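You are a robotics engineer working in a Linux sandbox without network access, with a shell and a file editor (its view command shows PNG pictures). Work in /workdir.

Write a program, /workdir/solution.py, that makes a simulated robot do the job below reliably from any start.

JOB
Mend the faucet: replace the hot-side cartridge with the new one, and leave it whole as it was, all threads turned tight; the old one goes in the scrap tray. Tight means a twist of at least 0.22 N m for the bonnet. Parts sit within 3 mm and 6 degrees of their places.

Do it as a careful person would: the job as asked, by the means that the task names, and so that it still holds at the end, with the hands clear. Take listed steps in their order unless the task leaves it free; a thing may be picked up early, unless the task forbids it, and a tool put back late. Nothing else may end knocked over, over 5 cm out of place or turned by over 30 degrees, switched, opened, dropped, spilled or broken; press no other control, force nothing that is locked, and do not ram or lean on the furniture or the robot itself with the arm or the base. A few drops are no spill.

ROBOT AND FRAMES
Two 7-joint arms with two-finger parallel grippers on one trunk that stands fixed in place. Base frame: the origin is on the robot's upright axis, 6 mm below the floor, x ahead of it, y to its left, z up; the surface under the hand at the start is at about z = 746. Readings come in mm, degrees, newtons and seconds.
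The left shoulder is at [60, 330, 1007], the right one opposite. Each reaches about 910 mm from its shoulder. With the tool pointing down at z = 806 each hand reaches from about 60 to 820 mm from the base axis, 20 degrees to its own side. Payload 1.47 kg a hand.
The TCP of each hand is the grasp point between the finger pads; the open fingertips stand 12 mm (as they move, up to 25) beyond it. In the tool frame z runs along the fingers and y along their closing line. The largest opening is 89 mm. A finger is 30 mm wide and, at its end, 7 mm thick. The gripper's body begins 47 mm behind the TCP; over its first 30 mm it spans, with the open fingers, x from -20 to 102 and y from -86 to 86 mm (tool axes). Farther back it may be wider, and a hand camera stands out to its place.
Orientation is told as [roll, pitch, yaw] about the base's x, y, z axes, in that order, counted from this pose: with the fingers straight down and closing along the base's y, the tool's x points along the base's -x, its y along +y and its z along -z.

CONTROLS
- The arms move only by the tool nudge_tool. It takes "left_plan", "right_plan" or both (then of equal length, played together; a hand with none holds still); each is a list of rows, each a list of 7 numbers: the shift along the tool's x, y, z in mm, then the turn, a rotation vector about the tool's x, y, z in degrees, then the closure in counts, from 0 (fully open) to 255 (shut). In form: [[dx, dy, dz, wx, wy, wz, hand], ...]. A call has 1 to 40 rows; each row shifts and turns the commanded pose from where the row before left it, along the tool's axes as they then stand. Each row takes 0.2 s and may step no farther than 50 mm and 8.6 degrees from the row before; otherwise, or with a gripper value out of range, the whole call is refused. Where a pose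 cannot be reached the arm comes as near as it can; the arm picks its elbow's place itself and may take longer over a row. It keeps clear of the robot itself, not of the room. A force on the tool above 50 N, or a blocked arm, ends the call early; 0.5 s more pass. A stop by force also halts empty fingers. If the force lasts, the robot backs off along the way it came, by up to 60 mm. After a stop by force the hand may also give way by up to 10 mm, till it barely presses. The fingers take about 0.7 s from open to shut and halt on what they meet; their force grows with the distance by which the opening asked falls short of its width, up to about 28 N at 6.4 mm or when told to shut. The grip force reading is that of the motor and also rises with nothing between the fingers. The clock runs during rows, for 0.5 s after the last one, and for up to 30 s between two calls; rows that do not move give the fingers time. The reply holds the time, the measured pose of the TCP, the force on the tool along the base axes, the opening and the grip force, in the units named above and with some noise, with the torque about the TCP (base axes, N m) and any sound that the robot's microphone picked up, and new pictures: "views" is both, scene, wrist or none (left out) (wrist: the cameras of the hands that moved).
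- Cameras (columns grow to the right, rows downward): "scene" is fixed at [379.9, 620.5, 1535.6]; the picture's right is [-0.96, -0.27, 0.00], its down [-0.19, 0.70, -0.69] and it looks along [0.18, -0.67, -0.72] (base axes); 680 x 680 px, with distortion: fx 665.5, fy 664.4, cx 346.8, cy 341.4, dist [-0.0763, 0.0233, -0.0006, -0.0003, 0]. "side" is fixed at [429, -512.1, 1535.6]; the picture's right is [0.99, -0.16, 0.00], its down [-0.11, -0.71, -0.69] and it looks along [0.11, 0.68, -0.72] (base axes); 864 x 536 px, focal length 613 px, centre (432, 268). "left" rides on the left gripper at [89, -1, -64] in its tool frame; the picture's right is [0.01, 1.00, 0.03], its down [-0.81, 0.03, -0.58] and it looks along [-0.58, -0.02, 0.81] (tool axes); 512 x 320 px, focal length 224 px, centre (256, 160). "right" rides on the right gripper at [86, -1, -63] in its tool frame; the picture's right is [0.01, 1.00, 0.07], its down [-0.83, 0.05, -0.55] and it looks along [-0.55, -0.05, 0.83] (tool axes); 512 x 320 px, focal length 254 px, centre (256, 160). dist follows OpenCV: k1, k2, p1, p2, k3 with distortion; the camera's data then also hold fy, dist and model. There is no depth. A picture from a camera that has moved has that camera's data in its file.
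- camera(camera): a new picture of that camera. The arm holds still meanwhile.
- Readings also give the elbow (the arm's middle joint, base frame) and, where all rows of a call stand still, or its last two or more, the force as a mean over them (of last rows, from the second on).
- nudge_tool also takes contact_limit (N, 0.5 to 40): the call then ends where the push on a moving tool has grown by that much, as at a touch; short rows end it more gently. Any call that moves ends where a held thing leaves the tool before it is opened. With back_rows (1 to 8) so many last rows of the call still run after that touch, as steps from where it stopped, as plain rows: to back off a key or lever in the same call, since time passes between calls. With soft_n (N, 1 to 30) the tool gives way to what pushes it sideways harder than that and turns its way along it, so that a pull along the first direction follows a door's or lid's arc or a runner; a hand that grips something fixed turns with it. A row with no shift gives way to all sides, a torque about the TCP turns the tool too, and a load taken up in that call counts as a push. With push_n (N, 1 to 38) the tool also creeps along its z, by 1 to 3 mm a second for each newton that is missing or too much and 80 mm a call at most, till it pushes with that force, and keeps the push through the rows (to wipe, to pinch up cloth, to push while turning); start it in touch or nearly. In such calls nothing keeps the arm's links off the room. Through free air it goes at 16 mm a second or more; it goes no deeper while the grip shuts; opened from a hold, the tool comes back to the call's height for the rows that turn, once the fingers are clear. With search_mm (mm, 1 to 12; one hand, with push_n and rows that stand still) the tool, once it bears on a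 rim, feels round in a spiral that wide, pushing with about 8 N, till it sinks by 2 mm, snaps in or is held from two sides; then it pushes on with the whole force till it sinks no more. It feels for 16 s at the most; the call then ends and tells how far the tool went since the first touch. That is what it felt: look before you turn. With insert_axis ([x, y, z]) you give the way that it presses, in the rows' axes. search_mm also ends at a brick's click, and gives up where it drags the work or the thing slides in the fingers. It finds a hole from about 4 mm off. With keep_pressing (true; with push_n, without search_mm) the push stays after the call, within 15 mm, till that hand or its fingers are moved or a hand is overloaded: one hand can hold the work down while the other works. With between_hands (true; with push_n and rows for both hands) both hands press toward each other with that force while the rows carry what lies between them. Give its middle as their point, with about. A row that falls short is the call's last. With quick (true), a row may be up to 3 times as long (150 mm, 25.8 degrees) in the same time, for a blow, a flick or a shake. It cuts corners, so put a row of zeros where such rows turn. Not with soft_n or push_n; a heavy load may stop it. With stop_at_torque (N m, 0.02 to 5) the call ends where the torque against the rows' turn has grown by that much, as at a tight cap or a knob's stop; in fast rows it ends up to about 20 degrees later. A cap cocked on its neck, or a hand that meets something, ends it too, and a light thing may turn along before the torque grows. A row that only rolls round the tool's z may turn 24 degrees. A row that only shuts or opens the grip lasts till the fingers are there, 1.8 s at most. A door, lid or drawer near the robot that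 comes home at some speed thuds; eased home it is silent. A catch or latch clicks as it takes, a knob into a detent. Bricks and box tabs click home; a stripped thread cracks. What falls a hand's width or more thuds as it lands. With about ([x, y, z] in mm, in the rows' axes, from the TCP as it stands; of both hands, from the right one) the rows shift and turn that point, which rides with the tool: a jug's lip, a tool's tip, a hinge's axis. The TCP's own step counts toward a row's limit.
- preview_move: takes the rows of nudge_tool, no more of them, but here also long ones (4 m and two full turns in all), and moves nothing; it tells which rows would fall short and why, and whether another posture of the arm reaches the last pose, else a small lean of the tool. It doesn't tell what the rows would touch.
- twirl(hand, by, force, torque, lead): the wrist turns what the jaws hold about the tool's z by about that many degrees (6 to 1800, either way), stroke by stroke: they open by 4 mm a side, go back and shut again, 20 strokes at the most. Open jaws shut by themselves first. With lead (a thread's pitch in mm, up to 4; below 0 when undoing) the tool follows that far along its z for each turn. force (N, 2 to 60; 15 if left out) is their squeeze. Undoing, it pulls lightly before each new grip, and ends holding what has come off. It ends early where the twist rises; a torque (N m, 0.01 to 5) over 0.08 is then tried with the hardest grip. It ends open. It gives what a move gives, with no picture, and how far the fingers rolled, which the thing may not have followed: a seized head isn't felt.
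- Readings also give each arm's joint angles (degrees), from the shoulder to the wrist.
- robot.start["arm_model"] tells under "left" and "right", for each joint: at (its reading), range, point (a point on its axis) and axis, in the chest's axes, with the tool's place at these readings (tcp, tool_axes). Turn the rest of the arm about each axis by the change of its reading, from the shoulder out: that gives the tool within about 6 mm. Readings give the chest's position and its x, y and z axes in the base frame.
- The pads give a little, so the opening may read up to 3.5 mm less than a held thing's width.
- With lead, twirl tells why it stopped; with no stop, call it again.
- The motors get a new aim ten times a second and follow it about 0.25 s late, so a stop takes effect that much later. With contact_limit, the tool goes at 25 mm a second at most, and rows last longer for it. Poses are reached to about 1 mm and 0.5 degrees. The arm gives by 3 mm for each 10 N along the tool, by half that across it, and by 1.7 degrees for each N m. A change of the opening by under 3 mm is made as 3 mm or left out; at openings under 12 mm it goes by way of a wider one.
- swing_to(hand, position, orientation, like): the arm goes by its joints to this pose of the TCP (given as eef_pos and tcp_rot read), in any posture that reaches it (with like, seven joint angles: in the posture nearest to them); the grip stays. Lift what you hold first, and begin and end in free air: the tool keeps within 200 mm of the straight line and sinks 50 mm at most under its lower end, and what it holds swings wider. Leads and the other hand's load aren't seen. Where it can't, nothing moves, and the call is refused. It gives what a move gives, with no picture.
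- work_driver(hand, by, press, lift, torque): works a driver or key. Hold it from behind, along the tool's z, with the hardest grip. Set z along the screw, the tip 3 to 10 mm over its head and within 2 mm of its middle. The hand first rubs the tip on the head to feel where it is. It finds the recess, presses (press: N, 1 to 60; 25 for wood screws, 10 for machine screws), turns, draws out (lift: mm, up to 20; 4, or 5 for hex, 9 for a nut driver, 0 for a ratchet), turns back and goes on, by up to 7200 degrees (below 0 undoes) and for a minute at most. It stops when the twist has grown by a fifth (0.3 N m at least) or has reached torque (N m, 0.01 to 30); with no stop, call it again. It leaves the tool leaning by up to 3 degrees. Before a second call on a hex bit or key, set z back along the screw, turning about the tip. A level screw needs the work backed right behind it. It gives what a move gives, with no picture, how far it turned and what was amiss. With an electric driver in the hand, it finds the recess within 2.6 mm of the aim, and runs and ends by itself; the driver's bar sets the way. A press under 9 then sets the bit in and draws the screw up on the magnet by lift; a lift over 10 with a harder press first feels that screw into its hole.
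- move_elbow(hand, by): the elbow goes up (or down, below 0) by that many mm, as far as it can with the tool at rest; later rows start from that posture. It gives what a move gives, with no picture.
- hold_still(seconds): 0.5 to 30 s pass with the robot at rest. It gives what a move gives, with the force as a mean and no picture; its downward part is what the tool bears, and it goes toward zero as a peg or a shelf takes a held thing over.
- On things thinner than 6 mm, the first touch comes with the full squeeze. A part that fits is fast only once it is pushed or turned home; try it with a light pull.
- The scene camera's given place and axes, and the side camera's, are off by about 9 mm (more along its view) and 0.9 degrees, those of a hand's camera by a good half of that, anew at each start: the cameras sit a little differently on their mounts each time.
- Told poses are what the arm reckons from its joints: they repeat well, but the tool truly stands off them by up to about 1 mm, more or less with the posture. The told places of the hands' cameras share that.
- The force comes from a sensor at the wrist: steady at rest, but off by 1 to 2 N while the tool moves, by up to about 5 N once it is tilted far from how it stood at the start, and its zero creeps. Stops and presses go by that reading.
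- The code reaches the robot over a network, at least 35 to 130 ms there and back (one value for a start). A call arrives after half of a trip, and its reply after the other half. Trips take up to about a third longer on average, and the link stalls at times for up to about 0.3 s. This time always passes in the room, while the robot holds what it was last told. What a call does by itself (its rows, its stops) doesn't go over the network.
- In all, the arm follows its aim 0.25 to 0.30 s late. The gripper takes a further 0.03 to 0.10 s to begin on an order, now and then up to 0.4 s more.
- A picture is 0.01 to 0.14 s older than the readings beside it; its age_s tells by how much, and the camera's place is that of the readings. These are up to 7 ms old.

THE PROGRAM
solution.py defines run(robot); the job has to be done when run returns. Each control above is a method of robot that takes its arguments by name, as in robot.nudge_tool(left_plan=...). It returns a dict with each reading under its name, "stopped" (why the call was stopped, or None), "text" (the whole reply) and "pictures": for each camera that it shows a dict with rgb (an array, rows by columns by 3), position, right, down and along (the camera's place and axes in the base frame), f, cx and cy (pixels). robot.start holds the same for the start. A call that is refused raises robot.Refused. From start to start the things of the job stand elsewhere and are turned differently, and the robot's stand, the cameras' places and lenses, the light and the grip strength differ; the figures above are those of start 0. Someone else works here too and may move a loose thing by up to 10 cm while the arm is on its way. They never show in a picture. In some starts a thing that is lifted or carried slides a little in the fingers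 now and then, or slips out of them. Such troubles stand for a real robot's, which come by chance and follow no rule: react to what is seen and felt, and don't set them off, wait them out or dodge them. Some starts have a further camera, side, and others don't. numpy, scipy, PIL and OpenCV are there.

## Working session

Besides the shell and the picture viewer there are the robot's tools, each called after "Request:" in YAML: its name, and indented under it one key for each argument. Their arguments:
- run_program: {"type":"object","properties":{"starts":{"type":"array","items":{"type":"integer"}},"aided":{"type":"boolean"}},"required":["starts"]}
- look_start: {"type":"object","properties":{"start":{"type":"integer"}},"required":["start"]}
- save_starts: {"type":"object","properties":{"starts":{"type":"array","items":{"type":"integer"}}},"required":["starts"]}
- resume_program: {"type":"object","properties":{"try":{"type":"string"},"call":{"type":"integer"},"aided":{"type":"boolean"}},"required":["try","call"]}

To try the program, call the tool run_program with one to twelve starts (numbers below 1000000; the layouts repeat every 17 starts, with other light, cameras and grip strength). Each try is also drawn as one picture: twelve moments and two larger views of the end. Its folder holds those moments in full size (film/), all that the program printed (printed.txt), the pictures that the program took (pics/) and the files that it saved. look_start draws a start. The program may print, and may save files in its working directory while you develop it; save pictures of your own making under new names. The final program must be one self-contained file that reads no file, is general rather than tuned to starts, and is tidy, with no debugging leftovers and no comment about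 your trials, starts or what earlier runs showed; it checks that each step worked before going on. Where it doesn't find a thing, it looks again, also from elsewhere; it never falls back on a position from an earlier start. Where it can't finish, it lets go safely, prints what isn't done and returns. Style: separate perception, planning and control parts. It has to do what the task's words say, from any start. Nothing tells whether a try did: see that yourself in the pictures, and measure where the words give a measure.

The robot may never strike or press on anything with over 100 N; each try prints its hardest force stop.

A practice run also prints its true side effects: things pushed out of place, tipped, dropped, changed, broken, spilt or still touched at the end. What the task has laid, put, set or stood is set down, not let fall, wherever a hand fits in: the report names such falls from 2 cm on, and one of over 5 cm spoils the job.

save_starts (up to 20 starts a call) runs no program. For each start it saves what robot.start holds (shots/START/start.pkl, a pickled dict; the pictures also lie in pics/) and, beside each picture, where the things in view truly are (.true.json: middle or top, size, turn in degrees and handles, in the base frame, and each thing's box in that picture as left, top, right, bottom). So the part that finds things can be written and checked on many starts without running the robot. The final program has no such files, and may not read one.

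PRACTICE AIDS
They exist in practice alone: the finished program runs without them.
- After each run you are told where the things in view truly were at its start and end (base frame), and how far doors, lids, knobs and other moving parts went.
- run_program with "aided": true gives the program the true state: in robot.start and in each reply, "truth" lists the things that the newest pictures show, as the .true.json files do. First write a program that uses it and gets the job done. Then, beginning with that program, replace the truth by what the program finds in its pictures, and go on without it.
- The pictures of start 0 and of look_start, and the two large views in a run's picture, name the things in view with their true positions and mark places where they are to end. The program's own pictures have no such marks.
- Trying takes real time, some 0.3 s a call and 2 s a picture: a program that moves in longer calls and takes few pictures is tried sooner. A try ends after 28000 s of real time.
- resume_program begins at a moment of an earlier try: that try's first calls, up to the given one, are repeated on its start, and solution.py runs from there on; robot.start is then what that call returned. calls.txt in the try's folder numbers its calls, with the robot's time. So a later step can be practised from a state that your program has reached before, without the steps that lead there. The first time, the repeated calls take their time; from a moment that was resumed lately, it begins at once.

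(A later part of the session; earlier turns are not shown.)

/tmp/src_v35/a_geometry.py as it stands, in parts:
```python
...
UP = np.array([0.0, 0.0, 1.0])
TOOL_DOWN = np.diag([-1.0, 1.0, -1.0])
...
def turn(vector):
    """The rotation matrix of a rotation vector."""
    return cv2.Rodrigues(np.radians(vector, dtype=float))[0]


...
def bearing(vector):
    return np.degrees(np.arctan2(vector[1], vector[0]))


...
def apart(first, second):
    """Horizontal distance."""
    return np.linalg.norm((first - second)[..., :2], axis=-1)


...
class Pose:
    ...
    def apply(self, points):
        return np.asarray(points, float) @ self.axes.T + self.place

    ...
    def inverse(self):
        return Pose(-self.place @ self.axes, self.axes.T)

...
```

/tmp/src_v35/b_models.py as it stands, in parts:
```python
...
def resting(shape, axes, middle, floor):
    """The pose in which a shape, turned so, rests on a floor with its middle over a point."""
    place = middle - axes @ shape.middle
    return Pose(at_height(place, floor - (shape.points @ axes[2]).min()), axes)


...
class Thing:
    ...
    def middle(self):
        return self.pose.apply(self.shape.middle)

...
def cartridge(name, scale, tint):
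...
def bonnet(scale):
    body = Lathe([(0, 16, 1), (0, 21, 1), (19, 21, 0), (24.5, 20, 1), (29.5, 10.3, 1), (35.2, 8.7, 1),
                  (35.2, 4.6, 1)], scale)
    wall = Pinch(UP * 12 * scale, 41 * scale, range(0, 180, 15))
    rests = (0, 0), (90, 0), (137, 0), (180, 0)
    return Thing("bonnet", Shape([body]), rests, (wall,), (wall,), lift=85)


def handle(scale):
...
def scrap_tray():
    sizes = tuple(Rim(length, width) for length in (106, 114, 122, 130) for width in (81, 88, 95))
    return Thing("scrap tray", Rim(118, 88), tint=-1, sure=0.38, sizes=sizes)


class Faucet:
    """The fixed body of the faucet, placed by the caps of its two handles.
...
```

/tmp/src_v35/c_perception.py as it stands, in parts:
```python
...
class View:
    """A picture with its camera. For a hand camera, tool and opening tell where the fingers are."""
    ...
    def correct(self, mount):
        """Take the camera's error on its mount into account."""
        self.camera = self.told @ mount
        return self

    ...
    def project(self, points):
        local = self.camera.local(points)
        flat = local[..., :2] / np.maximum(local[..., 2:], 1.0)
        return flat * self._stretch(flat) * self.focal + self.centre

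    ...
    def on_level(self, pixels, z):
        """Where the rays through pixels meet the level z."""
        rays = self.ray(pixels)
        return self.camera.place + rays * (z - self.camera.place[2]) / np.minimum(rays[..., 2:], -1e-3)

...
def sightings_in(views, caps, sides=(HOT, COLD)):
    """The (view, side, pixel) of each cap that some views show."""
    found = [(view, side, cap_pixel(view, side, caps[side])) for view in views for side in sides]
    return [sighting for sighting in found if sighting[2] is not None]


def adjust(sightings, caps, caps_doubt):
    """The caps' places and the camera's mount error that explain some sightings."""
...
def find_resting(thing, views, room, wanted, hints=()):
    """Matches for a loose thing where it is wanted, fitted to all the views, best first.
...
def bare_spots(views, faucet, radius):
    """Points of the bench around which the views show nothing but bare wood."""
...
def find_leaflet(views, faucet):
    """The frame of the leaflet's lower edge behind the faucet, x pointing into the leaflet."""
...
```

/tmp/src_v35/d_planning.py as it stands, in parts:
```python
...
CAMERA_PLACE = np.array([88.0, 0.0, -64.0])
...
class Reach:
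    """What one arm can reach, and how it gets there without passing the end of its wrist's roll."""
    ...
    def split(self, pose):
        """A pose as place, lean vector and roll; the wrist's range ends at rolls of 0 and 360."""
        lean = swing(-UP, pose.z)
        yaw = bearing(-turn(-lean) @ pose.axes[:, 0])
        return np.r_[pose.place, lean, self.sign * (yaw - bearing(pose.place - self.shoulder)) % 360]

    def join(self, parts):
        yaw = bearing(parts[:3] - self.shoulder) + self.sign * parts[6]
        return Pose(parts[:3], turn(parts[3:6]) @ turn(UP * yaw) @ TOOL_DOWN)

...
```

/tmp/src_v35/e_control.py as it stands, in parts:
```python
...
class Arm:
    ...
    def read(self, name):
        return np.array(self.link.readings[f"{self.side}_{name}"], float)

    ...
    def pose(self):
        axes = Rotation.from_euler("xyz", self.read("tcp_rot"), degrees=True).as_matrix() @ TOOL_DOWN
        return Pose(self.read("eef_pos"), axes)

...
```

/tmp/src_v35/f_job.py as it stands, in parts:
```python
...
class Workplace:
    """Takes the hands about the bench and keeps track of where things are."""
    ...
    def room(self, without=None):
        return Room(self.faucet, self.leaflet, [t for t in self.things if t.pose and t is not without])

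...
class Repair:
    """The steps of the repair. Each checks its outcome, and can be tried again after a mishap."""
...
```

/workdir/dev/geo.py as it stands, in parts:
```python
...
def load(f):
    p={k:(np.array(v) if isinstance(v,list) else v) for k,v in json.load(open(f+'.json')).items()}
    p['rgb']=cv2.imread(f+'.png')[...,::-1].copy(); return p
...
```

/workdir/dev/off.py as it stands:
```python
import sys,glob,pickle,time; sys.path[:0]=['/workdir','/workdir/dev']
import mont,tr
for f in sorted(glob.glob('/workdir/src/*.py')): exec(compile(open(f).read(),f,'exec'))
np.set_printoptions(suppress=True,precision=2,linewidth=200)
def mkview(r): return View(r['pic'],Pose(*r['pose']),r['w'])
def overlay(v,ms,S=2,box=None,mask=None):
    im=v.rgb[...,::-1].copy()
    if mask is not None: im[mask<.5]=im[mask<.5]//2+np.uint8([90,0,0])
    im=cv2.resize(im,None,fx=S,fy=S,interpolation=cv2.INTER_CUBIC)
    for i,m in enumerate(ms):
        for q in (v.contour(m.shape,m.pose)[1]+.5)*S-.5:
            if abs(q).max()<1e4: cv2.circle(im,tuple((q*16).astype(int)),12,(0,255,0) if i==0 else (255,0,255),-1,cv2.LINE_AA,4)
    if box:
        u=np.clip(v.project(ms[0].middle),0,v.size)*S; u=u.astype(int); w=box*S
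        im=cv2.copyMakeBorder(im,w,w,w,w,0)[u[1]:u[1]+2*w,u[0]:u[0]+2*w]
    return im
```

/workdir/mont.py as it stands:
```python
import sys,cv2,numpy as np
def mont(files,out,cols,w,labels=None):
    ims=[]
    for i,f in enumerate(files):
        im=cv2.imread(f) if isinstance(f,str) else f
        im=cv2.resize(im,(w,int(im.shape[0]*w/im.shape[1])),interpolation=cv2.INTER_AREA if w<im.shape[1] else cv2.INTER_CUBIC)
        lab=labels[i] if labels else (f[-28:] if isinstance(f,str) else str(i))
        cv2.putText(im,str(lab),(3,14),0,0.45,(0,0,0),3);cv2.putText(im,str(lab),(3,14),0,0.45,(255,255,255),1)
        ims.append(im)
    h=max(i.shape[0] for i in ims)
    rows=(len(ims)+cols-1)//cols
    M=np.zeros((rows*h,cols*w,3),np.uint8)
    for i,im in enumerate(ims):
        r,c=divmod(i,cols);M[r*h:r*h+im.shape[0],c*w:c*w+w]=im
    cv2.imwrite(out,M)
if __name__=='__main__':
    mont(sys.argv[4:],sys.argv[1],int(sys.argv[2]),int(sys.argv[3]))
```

Request:
run_program:
  starts: [2013,2014,2015,2016,2017,2018,2019,2020,2021,2022,2023,2024]

```text
start 2013: the program ran to its end; ended at 664 s after 196 calls; force stops 0; side effects: none; picture: runs/061_start2013/film.png
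truly, at the start (base frame, mm): new cartridge middle [561.0, 191.0, 775.0], turned -82.0 degrees; bonnet middle [655.0, 90.0, 860.0], turned 16.0 degrees; hot cross handle middle [655.0, 90.0, 895.0], turned -94.0 degrees; bonnet middle [643.0, -104.0, 860.0], turned -94.0 degrees; cold cross handle middle [643.0, -104.0, 895.0], turned -94.0 degrees; scrap dish top [552.0, -251.0, 746.0], turned -99.0 degrees; dark slat middle [499.0, -594.0, 749.0], turned -172.0 degrees; dark slat middle [509.0, -700.0, 749.0], turned -180.0 degrees; dark slat middle [536.0, -649.0, 749.0], turned 173.0 degrees; dark slat middle [549.0, -539.0, 749.0], turned 176.0 degrees; dark slat middle [523.0, -437.0, 749.0], turned -142.0 degrees; acorn cap middle [640.0, -678.0, 752.0], turned 42.0 degrees; slatted base middle [559.0, -833.0, 801.0], turned -94.0 degrees; acorn cap middle [651.0, -589.0, 752.0], turned 41.0 degrees
truly, at the end (base frame, mm): new cartridge middle [656.0, 90.0, 864.0], turned -83.0 degrees; bonnet middle [655.0, 90.0, 860.0], turned 173.0 degrees; hot cross handle middle [655.0, 90.0, 895.0], turned -92.0 degrees; bonnet middle [643.0, -104.0, 860.0], turned -94.0 degrees; cold cross handle middle [643.0, -104.0, 895.0], turned -94.0 degrees; hot-side cartridge middle [553.0, -252.0, 779.0], turned -135.0 degrees; scrap dish top [552.0, -251.0, 746.0], turned -99.0 degrees; dark slat middle [523.0, -437.0, 749.0], turned -142.0 degrees; dark slat middle [499.0, -594.0, 749.0], turned -172.0 degrees; dark slat middle [549.0, -539.0, 749.0], turned 176.0 degrees
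The faucet is mended, and the old cartridge is in the scrap tray.

start 2014: the program ran to its end; ended at 564 s after 186 calls; force stops 0; side effects: none; picture: runs/061_start2014/film.png
truly, at the start (base frame, mm): new cartridge middle [587.0, 182.0, 768.0], turned -18.0 degrees; bonnet middle [686.0, 119.0, 852.0], turned 24.0 degrees; hot cross handle middle [686.0, 119.0, 885.0], turned -84.0 degrees; bonnet middle [707.0, -69.0, 851.0], turned -84.0 degrees; cold cross handle middle [707.0, -69.0, 885.0], turned -84.0 degrees; scrap dish top [623.0, -210.0, 741.0], turned -67.0 degrees; scrap tray middle [623.0, -210.0, 748.0], turned -67.0 degrees
truly, at the end (base frame, mm): new cartridge middle [687.0, 118.0, 855.0], turned -18.0 degrees; bonnet middle [686.0, 119.0, 851.0], turned -32.0 degrees; hot cross handle middle [686.0, 119.0, 885.0], turned -83.0 degrees; bonnet middle [707.0, -69.0, 851.0], turned -84.0 degrees; cold cross handle middle [707.0, -69.0, 885.0], turned -84.0 degrees; hot-side cartridge middle [627.0, -211.0, 772.0], turned -122.0 degrees; scrap dish top [623.0, -210.0, 741.0], turned -67.0 degrees
The faucet is mended, and the old cartridge is in the scrap tray.

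start 2015: the program ran to its end; ended at 638 s after 193 calls; force stops 0; side effects: none; picture: runs/061_start2015/film.png
truly, at the start (base frame, mm): new cartridge middle [523.0, 566.0, 774.0], turned -171.0 degrees; bonnet middle [685.0, 360.0, 863.0], turned -94.0 degrees; hot cross handle middle [685.0, 360.0, 900.0], turned -94.0 degrees; bonnet middle [670.0, 155.0, 863.0], turned -94.0 degrees; cold cross handle middle [670.0, 155.0, 900.0], turned -94.0 degrees; scrap dish top [563.0, 236.0, 743.0], turned 96.0 degrees
truly, at the end (base frame, mm): new cartridge middle [685.0, 360.0, 868.0], turned 168.0 degrees; bonnet middle [685.0, 360.0, 863.0], turned -39.0 degrees; hot cross handle middle [685.0, 360.0, 900.0], turned -93.0 degrees; bonnet middle [670.0, 155.0, 863.0], turned -94.0 degrees; cold cross handle middle [670.0, 155.0, 900.0], turned -94.0 degrees; hot-side cartridge middle [564.0, 237.0, 778.0], turned -88.0 degrees; scrap dish top [563.0, 236.0, 743.0], turned 96.0 degrees; slatted base middle [579.0, -567.0, 798.0], turned -94.0 degrees; dark slat middle [571.0, -410.0, 747.0], turned 176.0 degrees; dark slat middle [565.0, -365.0, 747.0], turned 176.0 degrees
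The faucet is mended, and the old cartridge is in the scrap tray.

start 2016: the program ran to its end; ended at 692 s after 234 calls; force stops 0; side effects: none; picture: runs/061_start2016/film.png
truly, at the start (base frame, mm): new cartridge middle [572.0, -143.0, 776.0], turned -44.0 degrees; bonnet middle [688.0, 71.0, 868.0], turned -124.0 degrees; hot cross handle middle [688.0, 71.0, 904.0], turned -84.0 degrees; bonnet middle [710.0, -136.0, 867.0], turned -84.0 degrees; cold cross handle middle [710.0, -136.0, 904.0], turned -84.0 degrees; scrap dish top [610.0, -285.0, 745.0], turned -100.0 degrees; scrap tray middle [610.0, -285.0, 752.0], turned -100.0 degrees
truly, at the end (base frame, mm): new cartridge middle [689.0, 71.0, 871.0], turned -25.0 degrees; bonnet middle [688.0, 71.0, 867.0], turned 131.0 degrees; hot cross handle middle [688.0, 71.0, 904.0], turned -83.0 degrees; bonnet middle [710.0, -136.0, 867.0], turned -84.0 degrees; cold cross handle middle [710.0, -136.0, 904.0], turned -84.0 degrees; hot-side cartridge middle [611.0, -283.0, 780.0], turned -110.0 degrees; scrap dish top [610.0, -285.0, 745.0], turned -100.0 degrees
Trying again, because the handle slipped out of the fingers.
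The faucet is mended, and the old cartridge is in the scrap tray.

start 2017: the program ran to its end; ended at 948 s after 326 calls; force stops 0; side effects: none; picture: runs/061_start2017/film.png
truly, at the start (base frame, mm): new cartridge middle [528.0, 335.0, 777.0], turned 163.0 degrees; bonnet middle [647.0, 79.0, 864.0], turned -92.0 degrees; hot cross handle middle [647.0, 79.0, 900.0], turned -92.0 degrees; bonnet middle [642.0, -121.0, 864.0], turned -92.0 degrees; cold cross handle middle [642.0, -121.0, 900.0], turned -92.0 degrees; scrap dish top [546.0, -244.0, 748.0], turned -93.0 degrees
truly, at the end (base frame, mm): new cartridge middle [648.0, 79.0, 868.0], turned 142.0 degrees; bonnet middle [647.0, 79.0, 864.0], turned -120.0 degrees; hot cross handle middle [647.0, 79.0, 900.0], turned -91.0 degrees; bonnet middle [642.0, -121.0, 864.0], turned -92.0 degrees; cold cross handle middle [642.0, -121.0, 900.0], turned -92.0 degrees; hot-side cartridge middle [553.0, -239.0, 781.0], turned -65.0 degrees; scrap dish top [546.0, -244.0, 748.0], turned -93.0 degrees; dark slat middle [554.0, -477.0, 750.0], turned -164.0 degrees; dark slat middle [576.0, -560.0, 750.0], turned 179.0 degrees; dark slat middle [562.0, -602.0, 750.0], turned 178.0 degrees
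Trying again, because the bonnet slipped out of the fingers.
Trying again, because the old cartridge slipped out of the fingers.
The faucet is mended, and the old cartridge is in the scrap tray.

start 2018: the program ran to its end; ended at 622 s after 200 calls; force stops 0; side effects: none; picture: runs/061_start2018/film.png
truly, at the start (base frame, mm): new cartridge middle [733.0, -30.0, 769.0], turned 43.0 degrees; bonnet middle [671.0, 149.0, 862.0], turned -167.0 degrees; hot cross handle middle [671.0, 149.0, 898.0], turned -93.0 degrees; bonnet middle [661.0, -60.0, 861.0], turned -93.0 degrees; cold cross handle middle [661.0, -60.0, 898.0], turned -93.0 degrees; scrap dish top [526.0, -34.0, 738.0], turned 58.0 degrees; scrap tray middle [526.0, -34.0, 746.0], turned 58.0 degrees
truly, at the end (base frame, mm): new cartridge middle [671.0, 149.0, 865.0], turned 43.0 degrees; bonnet middle [671.0, 149.0, 861.0], turned 12.0 degrees; hot cross handle middle [671.0, 149.0, 898.0], turned -92.0 degrees; bonnet middle [661.0, -60.0, 861.0], turned -93.0 degrees; cold cross handle middle [661.0, -60.0, 898.0], turned -93.0 degrees; hot-side cartridge middle [526.0, -36.0, 773.0], turned -117.0 degrees; scrap dish top [526.0, -34.0, 738.0], turned 58.0 degrees; dark slat middle [553.0, -409.0, 741.0], turned -176.0 degrees; dark slat middle [571.0, -488.0, 741.0], turned 177.0 degrees; dark slat middle [568.0, -534.0, 741.0], turned 177.0 degrees
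The faucet is mended, and the old cartridge is in the scrap tray.

start 2019: the program ran to its end; ended at 719 s after 242 calls; force stops 0; side effects: none; picture: runs/061_start2019/film.png
truly, at the start (base frame, mm): new cartridge middle [587.0, 139.0, 774.0], turned 163.0 degrees; bonnet middle [701.0, 144.0, 863.0], turned -94.0 degrees; hot cross handle middle [701.0, 144.0, 899.0], turned -94.0 degrees; bonnet middle [686.0, -58.0, 863.0], turned -94.0 degrees; cold cross handle middle [686.0, -58.0, 899.0], turned -94.0 degrees; scrap dish top [580.0, -212.0, 744.0], turned -75.0 degrees; scrap tray middle [580.0, -212.0, 751.0], turned -75.0 degrees
truly, at the end (base frame, mm): new cartridge middle [702.0, 144.0, 867.0], turned 162.0 degrees; bonnet middle [701.0, 144.0, 863.0], turned -86.0 degrees; hot cross handle middle [701.0, 144.0, 899.0], turned -94.0 degrees; bonnet middle [686.0, -58.0, 863.0], turned -94.0 degrees; cold cross handle middle [686.0, -58.0, 899.0], turned -94.0 degrees; hot-side cartridge middle [580.0, -213.0, 778.0], turned -153.0 degrees; scrap dish top [580.0, -212.0, 744.0], turned -75.0 degrees; dark slat middle [562.0, -466.0, 748.0], turned 178.0 degrees; dark slat middle [581.0, -533.0, 748.0], turned 176.0 degrees; dark slat middle [580.0, -397.0, 748.0], turned -170.0 degrees
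Trying again, because the old cartridge slipped out of the fingers.
The faucet is mended, and the old cartridge is in the scrap tray.

start 2020: the program ran to its end; ended at 5001 s after 1314 calls; force stops 0; side effects: none; picture: runs/061_start2020/film.png
truly, at the start (base frame, mm): new cartridge middle [719.0, 166.0, 771.0], turned 98.0 degrees; bonnet middle [678.0, 72.0, 861.0], turned -93.0 degrees; hot cross handle middle [678.0, 72.0, 897.0], turned -93.0 degrees; bonnet middle [667.0, -132.0, 861.0], turned -93.0 degrees; cold cross handle middle [667.0, -132.0, 897.0], turned -93.0 degrees; scrap dish top [580.0, -253.0, 741.0], turned -95.0 degrees; scrap tray middle [580.0, -253.0, 748.0], turned -95.0 degrees
truly, at the end (base frame, mm): bonnet middle [678.0, 72.0, 861.0], turned 30.0 degrees; hot cross handle middle [678.0, 72.0, 897.0], turned -2.0 degrees; bonnet middle [667.0, -132.0, 861.0], turned -93.0 degrees; cold cross handle middle [667.0, -132.0, 897.0], turned -93.0 degrees; hot-side cartridge middle [580.0, -255.0, 775.0], turned 109.0 degrees; scrap dish top [580.0, -253.0, 741.0], turned -95.0 degrees
Trying again, because the bonnet slipped out of the fingers.
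Trying again, because the old cartridge slipped out of the fingers.
Trying again, because no grip suits the bonnet.
Trying again, because the handle slipped out of the fingers.
Trying again, because the handle slipped out of the fingers.
Trying again, because the handle slipped out of the fingers.
Trying again, because no grip suits the handle.
Trying again, because the handle slipped out of the fingers.
Trying again, because the handle slipped out of the fingers.
Trying again, because no grip suits the handle.
Trying again, because the handle slipped out of the fingers.
Trying again, because the handle slipped out of the fingers.
Trying again, because the handle slipped out of the fingers.
The faucet is mended, and the old cartridge is in the scrap tray.

start 2021: the program ran to its end; ended at 584 s after 187 calls; force stops 0; side effects: none; picture: runs/061_start2021/film.png
truly, at the start (base frame, mm): new cartridge middle [557.0, 317.0, 763.0], turned 91.0 degrees; bonnet middle [640.0, 112.0, 851.0], turned -62.0 degrees; hot cross handle middle [640.0, 112.0, 884.0], turned -86.0 degrees; bonnet middle [652.0, -84.0, 849.0], turned -86.0 degrees; cold cross handle middle [652.0, -84.0, 884.0], turned -86.0 degrees; scrap dish top [554.0, -242.0, 734.0], turned -67.0 degrees; dark slat middle [602.0, -649.0, 738.0], turned -168.0 degrees; dark slat middle [545.0, -528.0, 738.0], turned -173.0 degrees; dark slat middle [618.0, -692.0, 738.0], turned -168.0 degrees; dark slat middle [616.0, -572.0, 738.0], turned -176.0 degrees; slatted base middle [659.0, -817.0, 789.0], turned -86.0 degrees
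truly, at the end (base frame, mm): new cartridge middle [640.0, 112.0, 853.0], turned 70.0 degrees; bonnet middle [640.0, 112.0, 849.0], turned 88.0 degrees; hot cross handle middle [640.0, 112.0, 884.0], turned -87.0 degrees; bonnet middle [652.0, -84.0, 849.0], turned -86.0 degrees; cold cross handle middle [652.0, -84.0, 884.0], turned -86.0 degrees; hot-side cartridge middle [554.0, -242.0, 767.0], turned -132.0 degrees; scrap dish top [554.0, -242.0, 734.0], turned -67.0 degrees; dark slat middle [545.0, -528.0, 738.0], turned -173.0 degrees
The faucet is mended, and the old cartridge is in the scrap tray.

start 2022: the program ran to its end; ended at 685 s after 223 calls; force stops 0; side effects: none; picture: runs/061_start2022/film.png
truly, at the start (base frame, mm): new cartridge middle [490.0, 42.0, 768.0], turned 68.0 degrees; bonnet middle [660.0, 184.0, 865.0], turned 148.0 degrees; hot cross handle middle [660.0, 184.0, 902.0], turned -93.0 degrees; bonnet middle [649.0, -33.0, 863.0], turned -93.0 degrees; cold cross handle middle [649.0, -33.0, 902.0], turned -93.0 degrees; scrap dish top [530.0, -153.0, 736.0], turned -91.0 degrees
truly, at the end (base frame, mm): new cartridge middle [659.0, 184.0, 868.0], turned 89.0 degrees; bonnet middle [660.0, 184.0, 863.0], turned -48.0 degrees; hot cross handle middle [660.0, 184.0, 902.0], turned -93.0 degrees; bonnet middle [649.0, -33.0, 863.0], turned -93.0 degrees; cold cross handle middle [649.0, -33.0, 902.0], turned -93.0 degrees; hot-side cartridge middle [532.0, -155.0, 773.0], turned -127.0 degrees; scrap dish top [530.0, -153.0, 736.0], turned -91.0 degrees; dark slat middle [556.0, -503.0, 739.0], turned 177.0 degrees; dark slat middle [558.0, -457.0, 739.0], turned 177.0 degrees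; dark slat middle [553.0, -549.0, 739.0], turned 177.0 degrees
Trying again, because the bonnet slipped out of the fingers.
Trying again, because the fingers missed the bonnet.
The faucet is mended, and the old cartridge is in the scrap tray.

start 2023: the program ran to its end; ended at 706 s after 215 calls; force stops 0; side effects: none; picture: runs/061_start2023/film.png
truly, at the start (base frame, mm): new cartridge middle [479.0, 150.0, 782.0], turned 15.0 degrees; bonnet middle [634.0, 226.0, 876.0], turned -137.0 degrees; hot cross handle middle [634.0, 226.0, 912.0], turned -87.0 degrees; bonnet middle [646.0, 14.0, 874.0], turned -87.0 degrees; cold cross handle middle [646.0, 14.0, 912.0], turned -87.0 degrees; scrap dish top [540.0, -120.0, 750.0], turned -70.0 degrees; scrap tray middle [540.0, -120.0, 758.0], turned -70.0 degrees
truly, at the end (base frame, mm): new cartridge middle [634.0, 225.0, 878.0], turned 11.0 degrees; bonnet middle [634.0, 226.0, 874.0], turned 64.0 degrees; hot cross handle middle [634.0, 226.0, 912.0], turned -88.0 degrees; bonnet middle [646.0, 14.0, 874.0], turned -87.0 degrees; cold cross handle middle [646.0, 14.0, 912.0], turned -87.0 degrees; hot-side cartridge middle [538.0, -120.0, 786.0], turned -124.0 degrees; scrap dish top [540.0, -120.0, 750.0], turned -70.0 degrees
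Trying again, because the bonnet slipped out of the fingers.
The faucet is mended, and the old cartridge is in the scrap tray.

start 2024: the program ran to its end; ended at 641 s after 206 calls; force stops 0; side effects: none; picture: runs/061_start2024/film.png
truly, at the start (base frame, mm): new cartridge middle [431.0, 109.0, 786.0], turned 169.0 degrees; bonnet middle [694.0, 169.0, 883.0], turned 53.0 degrees; hot cross handle middle [694.0, 169.0, 921.0], turned -94.0 degrees; bonnet middle [680.0, -51.0, 882.0], turned -94.0 degrees; cold cross handle middle [680.0, -51.0, 921.0], turned -94.0 degrees; scrap dish top [582.0, -165.0, 753.0], turned -79.0 degrees; scrap tray middle [582.0, -165.0, 760.0], turned -79.0 degrees
truly, at the end (base frame, mm): new cartridge middle [695.0, 168.0, 887.0], turned -171.0 degrees; bonnet middle [694.0, 169.0, 882.0], turned -119.0 degrees; hot cross handle middle [694.0, 169.0, 921.0], turned -92.0 degrees; bonnet middle [680.0, -51.0, 882.0], turned -94.0 degrees; cold cross handle middle [680.0, -51.0, 921.0], turned -94.0 degrees; hot-side cartridge middle [581.0, -161.0, 790.0], turned -124.0 degrees; scrap dish top [582.0, -165.0, 753.0], turned -79.0 degrees; dark slat middle [570.0, -515.0, 756.0], turned 177.0 degrees; dark slat middle [579.0, -472.0, 756.0], turned 176.0 degrees; dark slat middle [573.0, -564.0, 756.0], turned 176.0 degrees
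Trying again, because the bonnet does not stay where it was seen.
The faucet is mended, and the old cartridge is in the scrap tray.
```

```bash
cd /workdir && cat > dev/sheet.py <<'EOF'
import sys,glob,json,numpy as np,cv2,os
d=sys.argv[1]; ns=[int(x) for x in sys.argv[2].split(',')]; tiles=[]
for n in ns:
    f=glob.glob(f'runs/{d}/pics/{n:03d}_*.png')[0]; im=cv2.imread(f)[40:,96:416]; im=np.ascontiguousarray(im); cv2.putText(im,str(n),(3,18),0,0.7,(255,0,0),2); tiles.append(cv2.resize(im,(224,196),interpolation=cv2.INTER_AREA))
while len(tiles)%6: tiles.append(tiles[0]*0)
cv2.imwrite('my/m2.png',np.vstack([np.hstack(tiles[i:i+6]) for i in range(0,len(tiles),6)]))
EOF
python - <<'EOF'
import glob,json,numpy as np,os
fs=sorted(glob.glob('/workdir/runs/061_start2020/pics/*_[lr]*.json'),key=lambda f:int(os.path.basename(f).split('_')[0]))
low=[]
for f in fs:
    n=int(os.path.basename(f).split('_')[0]); j=json.load(open(f))
    A=np.array([j[k] for k in('right','down','along')]).T
    C=np.array([[0.01,1,.03],[-.81,.03,-.58],[-.58,-.02,.81]]).T; R=A@C.T; tcp=np.array(j['position'])-R@[88,0,-64]
    if tcp[2]<795: low.append(n); print(n,f.split('_')[-1][0],tcp.round().astype(int),int(np.degrees(np.arccos(np.clip(-R[2,2],-1,1)))),end=' | ')
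print(); print(len(low),','.join(map(str,low)))
open('/tmp/low','w').write(','.join(map(str,low[:36])))
EOF
grep twirl runs/061_start2020/calls.txt; python dev/sheet.py 061_start2020 $(cat /tmp/low)
```

```text
143 l [471  68 763] 31 | 221 l [545 348 760] 17 | 245 l [503 228 763] 15 | 268 l [556 265 768] 61 | 292 l [491 306 765] 17 | 316 l [551 277 757] 5 | 339 l [560 276 756] 5 | 364 l [557 277 757] 5 | 387 l [561 275 756] 5 | 410 l [544 275 770] 61 | 432 l [556 202 757] 5 | 459 l [480 130 755] 5 | 479 l [478 136 754] 5 | 500 l [431  80 756] 7 | 523 l [485 138 756] 8 | 546 l [458 120 756] 9 | 567 l [486 194 755] 7 | 590 l [538 159 756] 9 | 615 l [470 124 757] 8 | 640 l [537  87 754] 5 | 662 l [466 223 756] 9 | 685 l [471 233 757] 8 | 711 l [533  86 755] 7 | 734 l [484 223 755] 8 | 756 l [462 195 756] 9 | 779 l [468 224 756] 10 | 801 l [467 224 754] 5 | 824 l [480 227 755] 8 | 847 l [461 193 756] 9 | 869 l [463 224 756] 10 | 892 l [468 223 756] 10 | 914 l [466 224 757] 10 | 937 l [468 226 754] 5 | 959 l [467 224 756] 10 | 982 l [467 225 754] 5 | 1004 l [483 225 754] 5 | 1027 l [470 122 756] 8 | 1051 l [551  92 758] 30 | 1074 l [453 132 756] 9 | 1097 l [484 225 753] 5 | 1120 l [467 200 756] 8 | 1143 l [543  78 759] 23 | 1166 l [472 151 757] 9 | 1190 l [544 177 757] 9 | 1212 l [544 178 756] 9 | 1237 l [554 174 755] 7 | 1259 l [535  83 759] 31 | 1282 l [528 155 755] 8 | 1304 l [540 163 756] 9 | 1328 l [471 123 757] 9 | 1349 l [534  83 754] 5 | 
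51 143,221,245,268,292,316,339,364,387,410,432,459,479,500,523,546,567,590,615,640,662,685,711,734,756,779,801,824,847,869,892,914,937,959,982,1004,1027,1051,1074,1097,1120,1143,1166,1190,1212,1237,1259,1282,1304,1328,1349
54 227.5 s twirl
60 266.6 s twirl
398 1303.3 s twirl
400 1318.9 s twirl
```

View /workdir/my/m2.png

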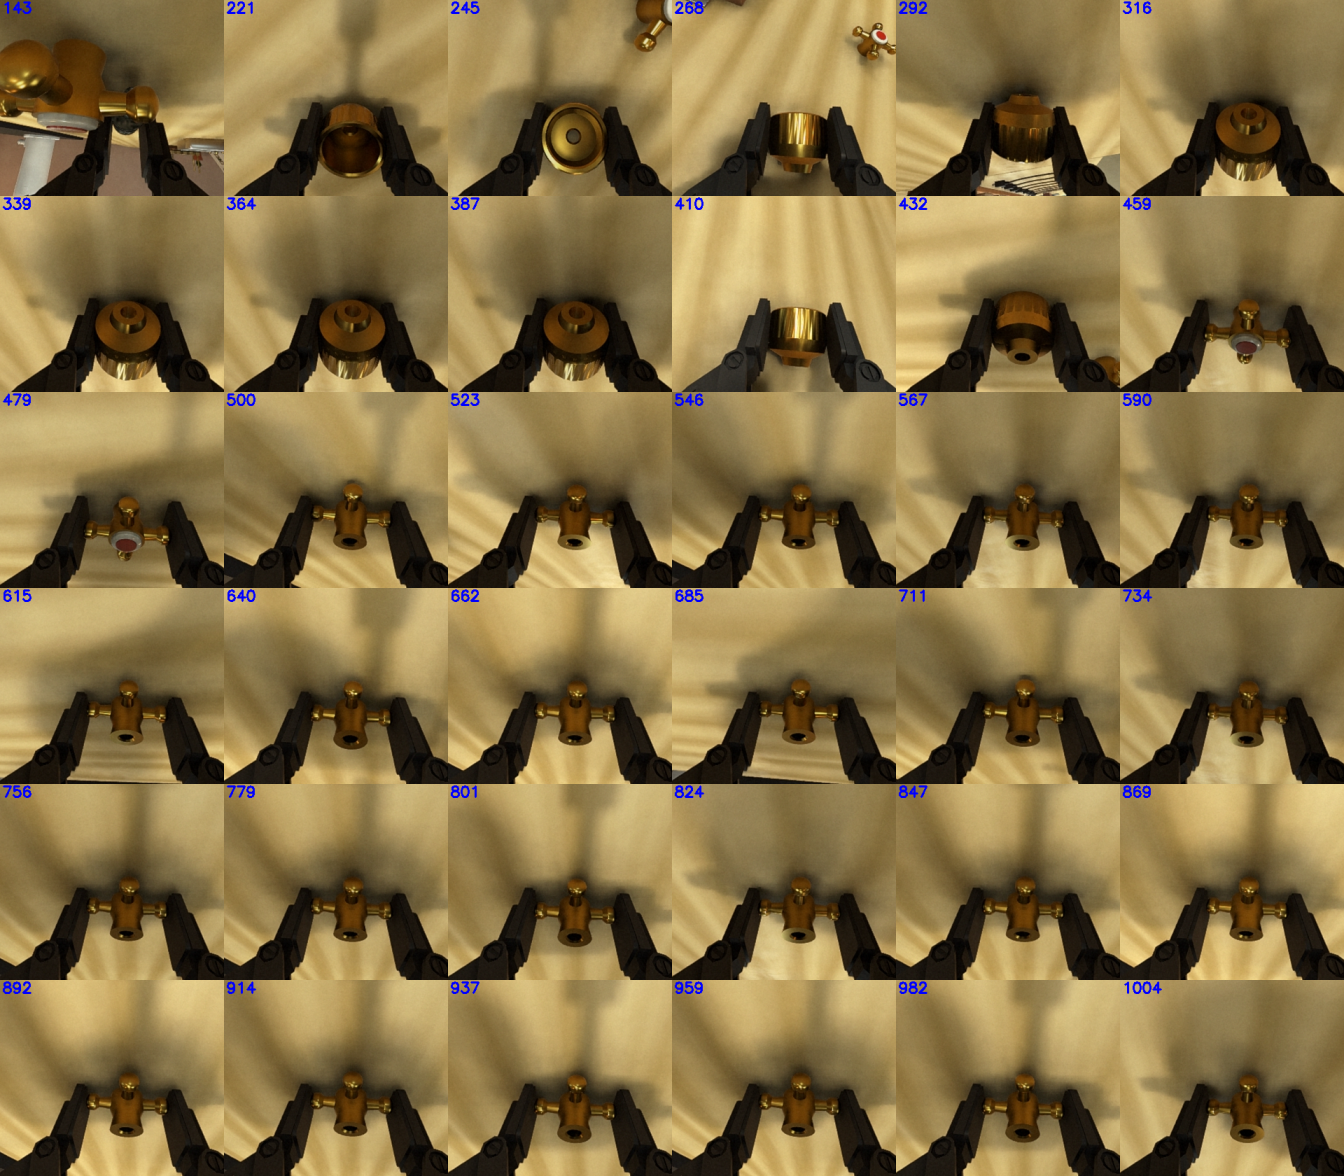

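```bash
cd /workdir && python - <<'EOF'
import glob,json,numpy as np,os
fs=sorted(glob.glob('/workdir/runs/061_start2020/pics/*_[lr]*.json'),key=lambda f:int(os.path.basename(f).split('_')[0]))
N=[int(os.path.basename(f).split('_')[0]) for f in fs]; sel=[]
for p in (221,245,268,292,316,387,410,432,479,500,523,1349):
    i=N.index(p); sel+=[N[i],N[i+1],N[i+4]]
    for k in (i,i+1):
        j=json.load(open(fs[k])); A=np.array([j[k] for k in('right','down','along')]).T
        C=np.array([[0.01,1,.03],[-.81,.03,-.58],[-.58,-.02,.81]]).T; R=A@C.T; tcp=np.array(j['position'])-R@[88,0,-64]
        print(N[k],tcp.round().astype(int),'lean',int(np.degrees(np.arctan2(R[2,0],-R[2,2]))),end=' | ')
    print()
open('/tmp/low','w').write(','.join(map(str,sel)))
EOF
python dev/sheet.py 061_start2020 $(cat /tmp/low)
```

```text
221 [545 348 760] lean 16 | 224 [514 206 840] lean -28 | 
245 [503 228 763] lean 13 | 248 [567 227 839] lean -34 | 
268 [556 265 768] lean 60 | 272 [504 205 844] lean -14 | 
292 [491 306 765] lean -14 | 295 [569 314 839] lean 36 | 
316 [551 277 757] lean 0 | 319 [562 280 843] lean 4 | 
387 [561 275 756] lean 1 | 390 [561 279 842] lean 4 | 
410 [544 275 770] lean 60 | 413 [551 218 845] lean -14 | 
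432 [556 202 757] lean 0 | 436 [679  79 947] lean 0 | 
479 [478 136 754] lean 0 | 487 [471  48 939] lean 0 | 
500 [431  80 756] lean -5 | 503 [454 113 808] lean 37 | 
523 [485 138 756] lean -6 | 526 [491 147 807] lean 37 | Traceback (most recent call last):
  File "<stdin>", line 5, in <module>
IndexError: list index out of range
```

View /workdir/my/m2.png

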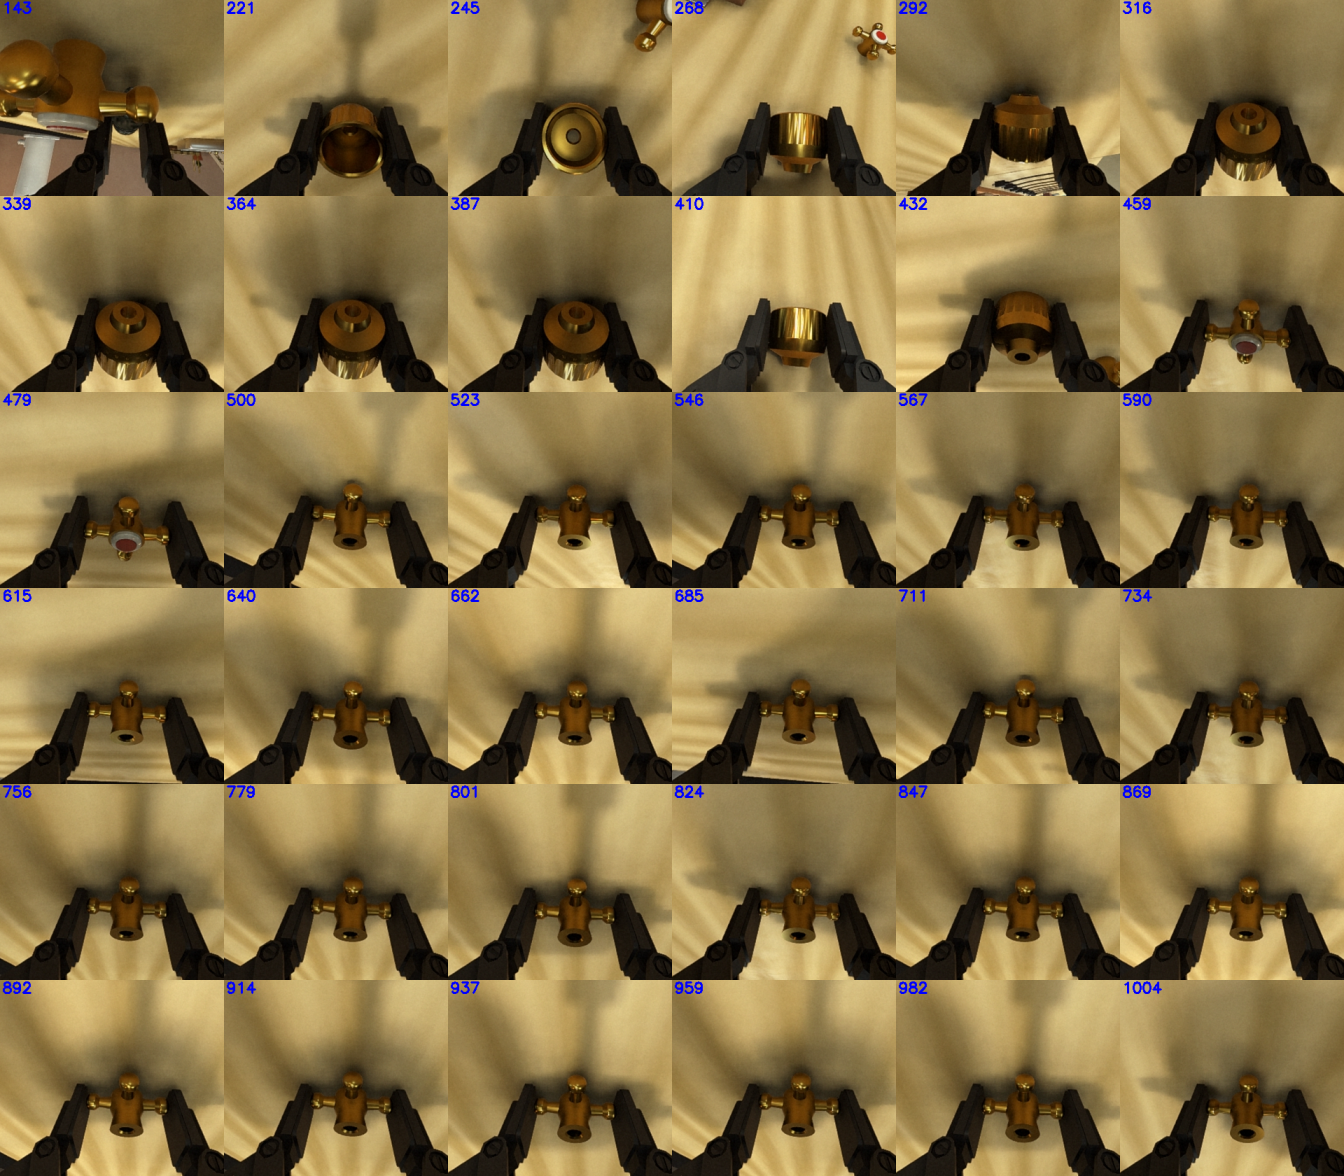

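```bash
cd /workdir && cat > dev/d2020.py <<'EOF'
exec(open('/workdir/dev/off.py').read())
import json,os,types
from PIL import Image
def campose(j): return Pose(np.array(j['position'],float),np.array([j[k] for k in('right','down','along')],float).T)
D='runs/061_start2020/pics/'
j0=json.load(open(D+'000_left.json')); c0=campose(j0); INT=c0.inverse()@Pose(c0.place-TOOL_DOWN@CAMERA_PLACE,TOOL_DOWN)
MOUNT=[None]
def V(n,w=88.8):
    f=glob.glob(D+f'{n:03d}_*.json')[0]; j=json.load(open(f)); j['rgb']=np.array(Image.open(f[:-4]+'png').convert('RGB'))
    v=View(j,campose(j)@INT,w); v.n=n
    return v.correct(MOUNT[0]) if MOUNT[0] else v
NS=sorted({int(os.path.basename(f).split('_')[0]) for f in glob.glob(D+'*.json')})
caps=np.array([[678,72,911.],[667,-132,911]]); vs=[V(n) for n in NS[1:11]]
for _ in range(2): caps,m,miss=adjust(sightings_in(vs,caps),caps,30)
MOUNT[0]=m; F=Faucet(*caps); LF=find_leaflet(vs[2:6],F); bare=bare_spots(vs[2:],F,44)
R=Repair.__new__(Repair); R.place=Workplace([types.SimpleNamespace(reach=Reach(s),side=s) for s in('left','right')])
P=R.place; P.faucet,P.leaflet,P.bare=F,LF,bare
tray=scrap_tray(); tray.pose=Pose(np.array([580,-253,F.bench]),turn(UP*-95.))
H,B,C=handle(F.scale),bonnet(F.scale),cartridge('c',F.scale,1); P.things=[H,B,C,tray]
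M=lambda m: f'{m.middle.round(0)} t{m.pose.tilt:.0f} h{bearing(m.pose.z):.0f} s{m.score:.2f}'
def tgt(v): return v.on_level(v.project(v.tool.apply(CAMERA_PLACE+200*turn([0,-32,0])@UP)),F.bench+15)
EOF
cat > /tmp/t.py <<'EOF'
exec(open('/workdir/dev/d2020.py').read())
print(caps,miss,F.bench); sel=[]
for p in (221,245,268,292,316,339,364,387,410,432,459,479,500,523,546,567):
    part=B if p<440 else H; i=NS.index(p); a,b=V(NS[i-3]),V(NS[i-2]); c=V(p).tool.place
    r=find_resting(part,[a,b],P.room(part),lambda q:apart(q,c)<35,[resting(part.shape,np.eye(3),c,F.bench)])
    print(p,*map(M,r[:1]))
    if p in(221,245,268,292,316,500): sel+=[NS[i-2],p,NS[i+1]]
open('/tmp/low','w').write(','.join(map(str,sel)))
EOF
python /tmp/t.py && python dev/sheet.py 061_start2020 $(cat /tmp/low)
```

```text
[[ 677.73   71.91  911.6 ]
 [ 666.53 -132.1   911.7 ]] 0.12435702776316773 737.980389265128
221 [560. 307. 757.] t136 h43 s0.03
245 [493. 231. 757.] t137 h116 s0.57
268 [545. 267. 759.] t90 h101 s0.51
292 [479. 303. 756.] t137 h-117 s0.54
316 [542. 272. 759.] t90 h-100 s0.45
339 [552. 271. 759.] t90 h-100 s0.44
364 [548. 271. 759.] t90 h-99 s0.47
387 [552. 270. 759.] t90 h-99 s0.45
410 [554. 270. 759.] t90 h-99 s0.46
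432 [555. 194. 756.] t0 h141 s0.64
459 [472. 130. 752.] t0 h148 s0.58
479 [478. 129. 752.] t0 h179 s0.54
500 [439.  79. 751.] t179 h135 s0.51
523 [478. 141. 751.] t180 h-72 s0.54
546 [466. 121. 751.] t179 h32 s0.50
567 [478. 192. 751.] t180 h-73 s0.51
```

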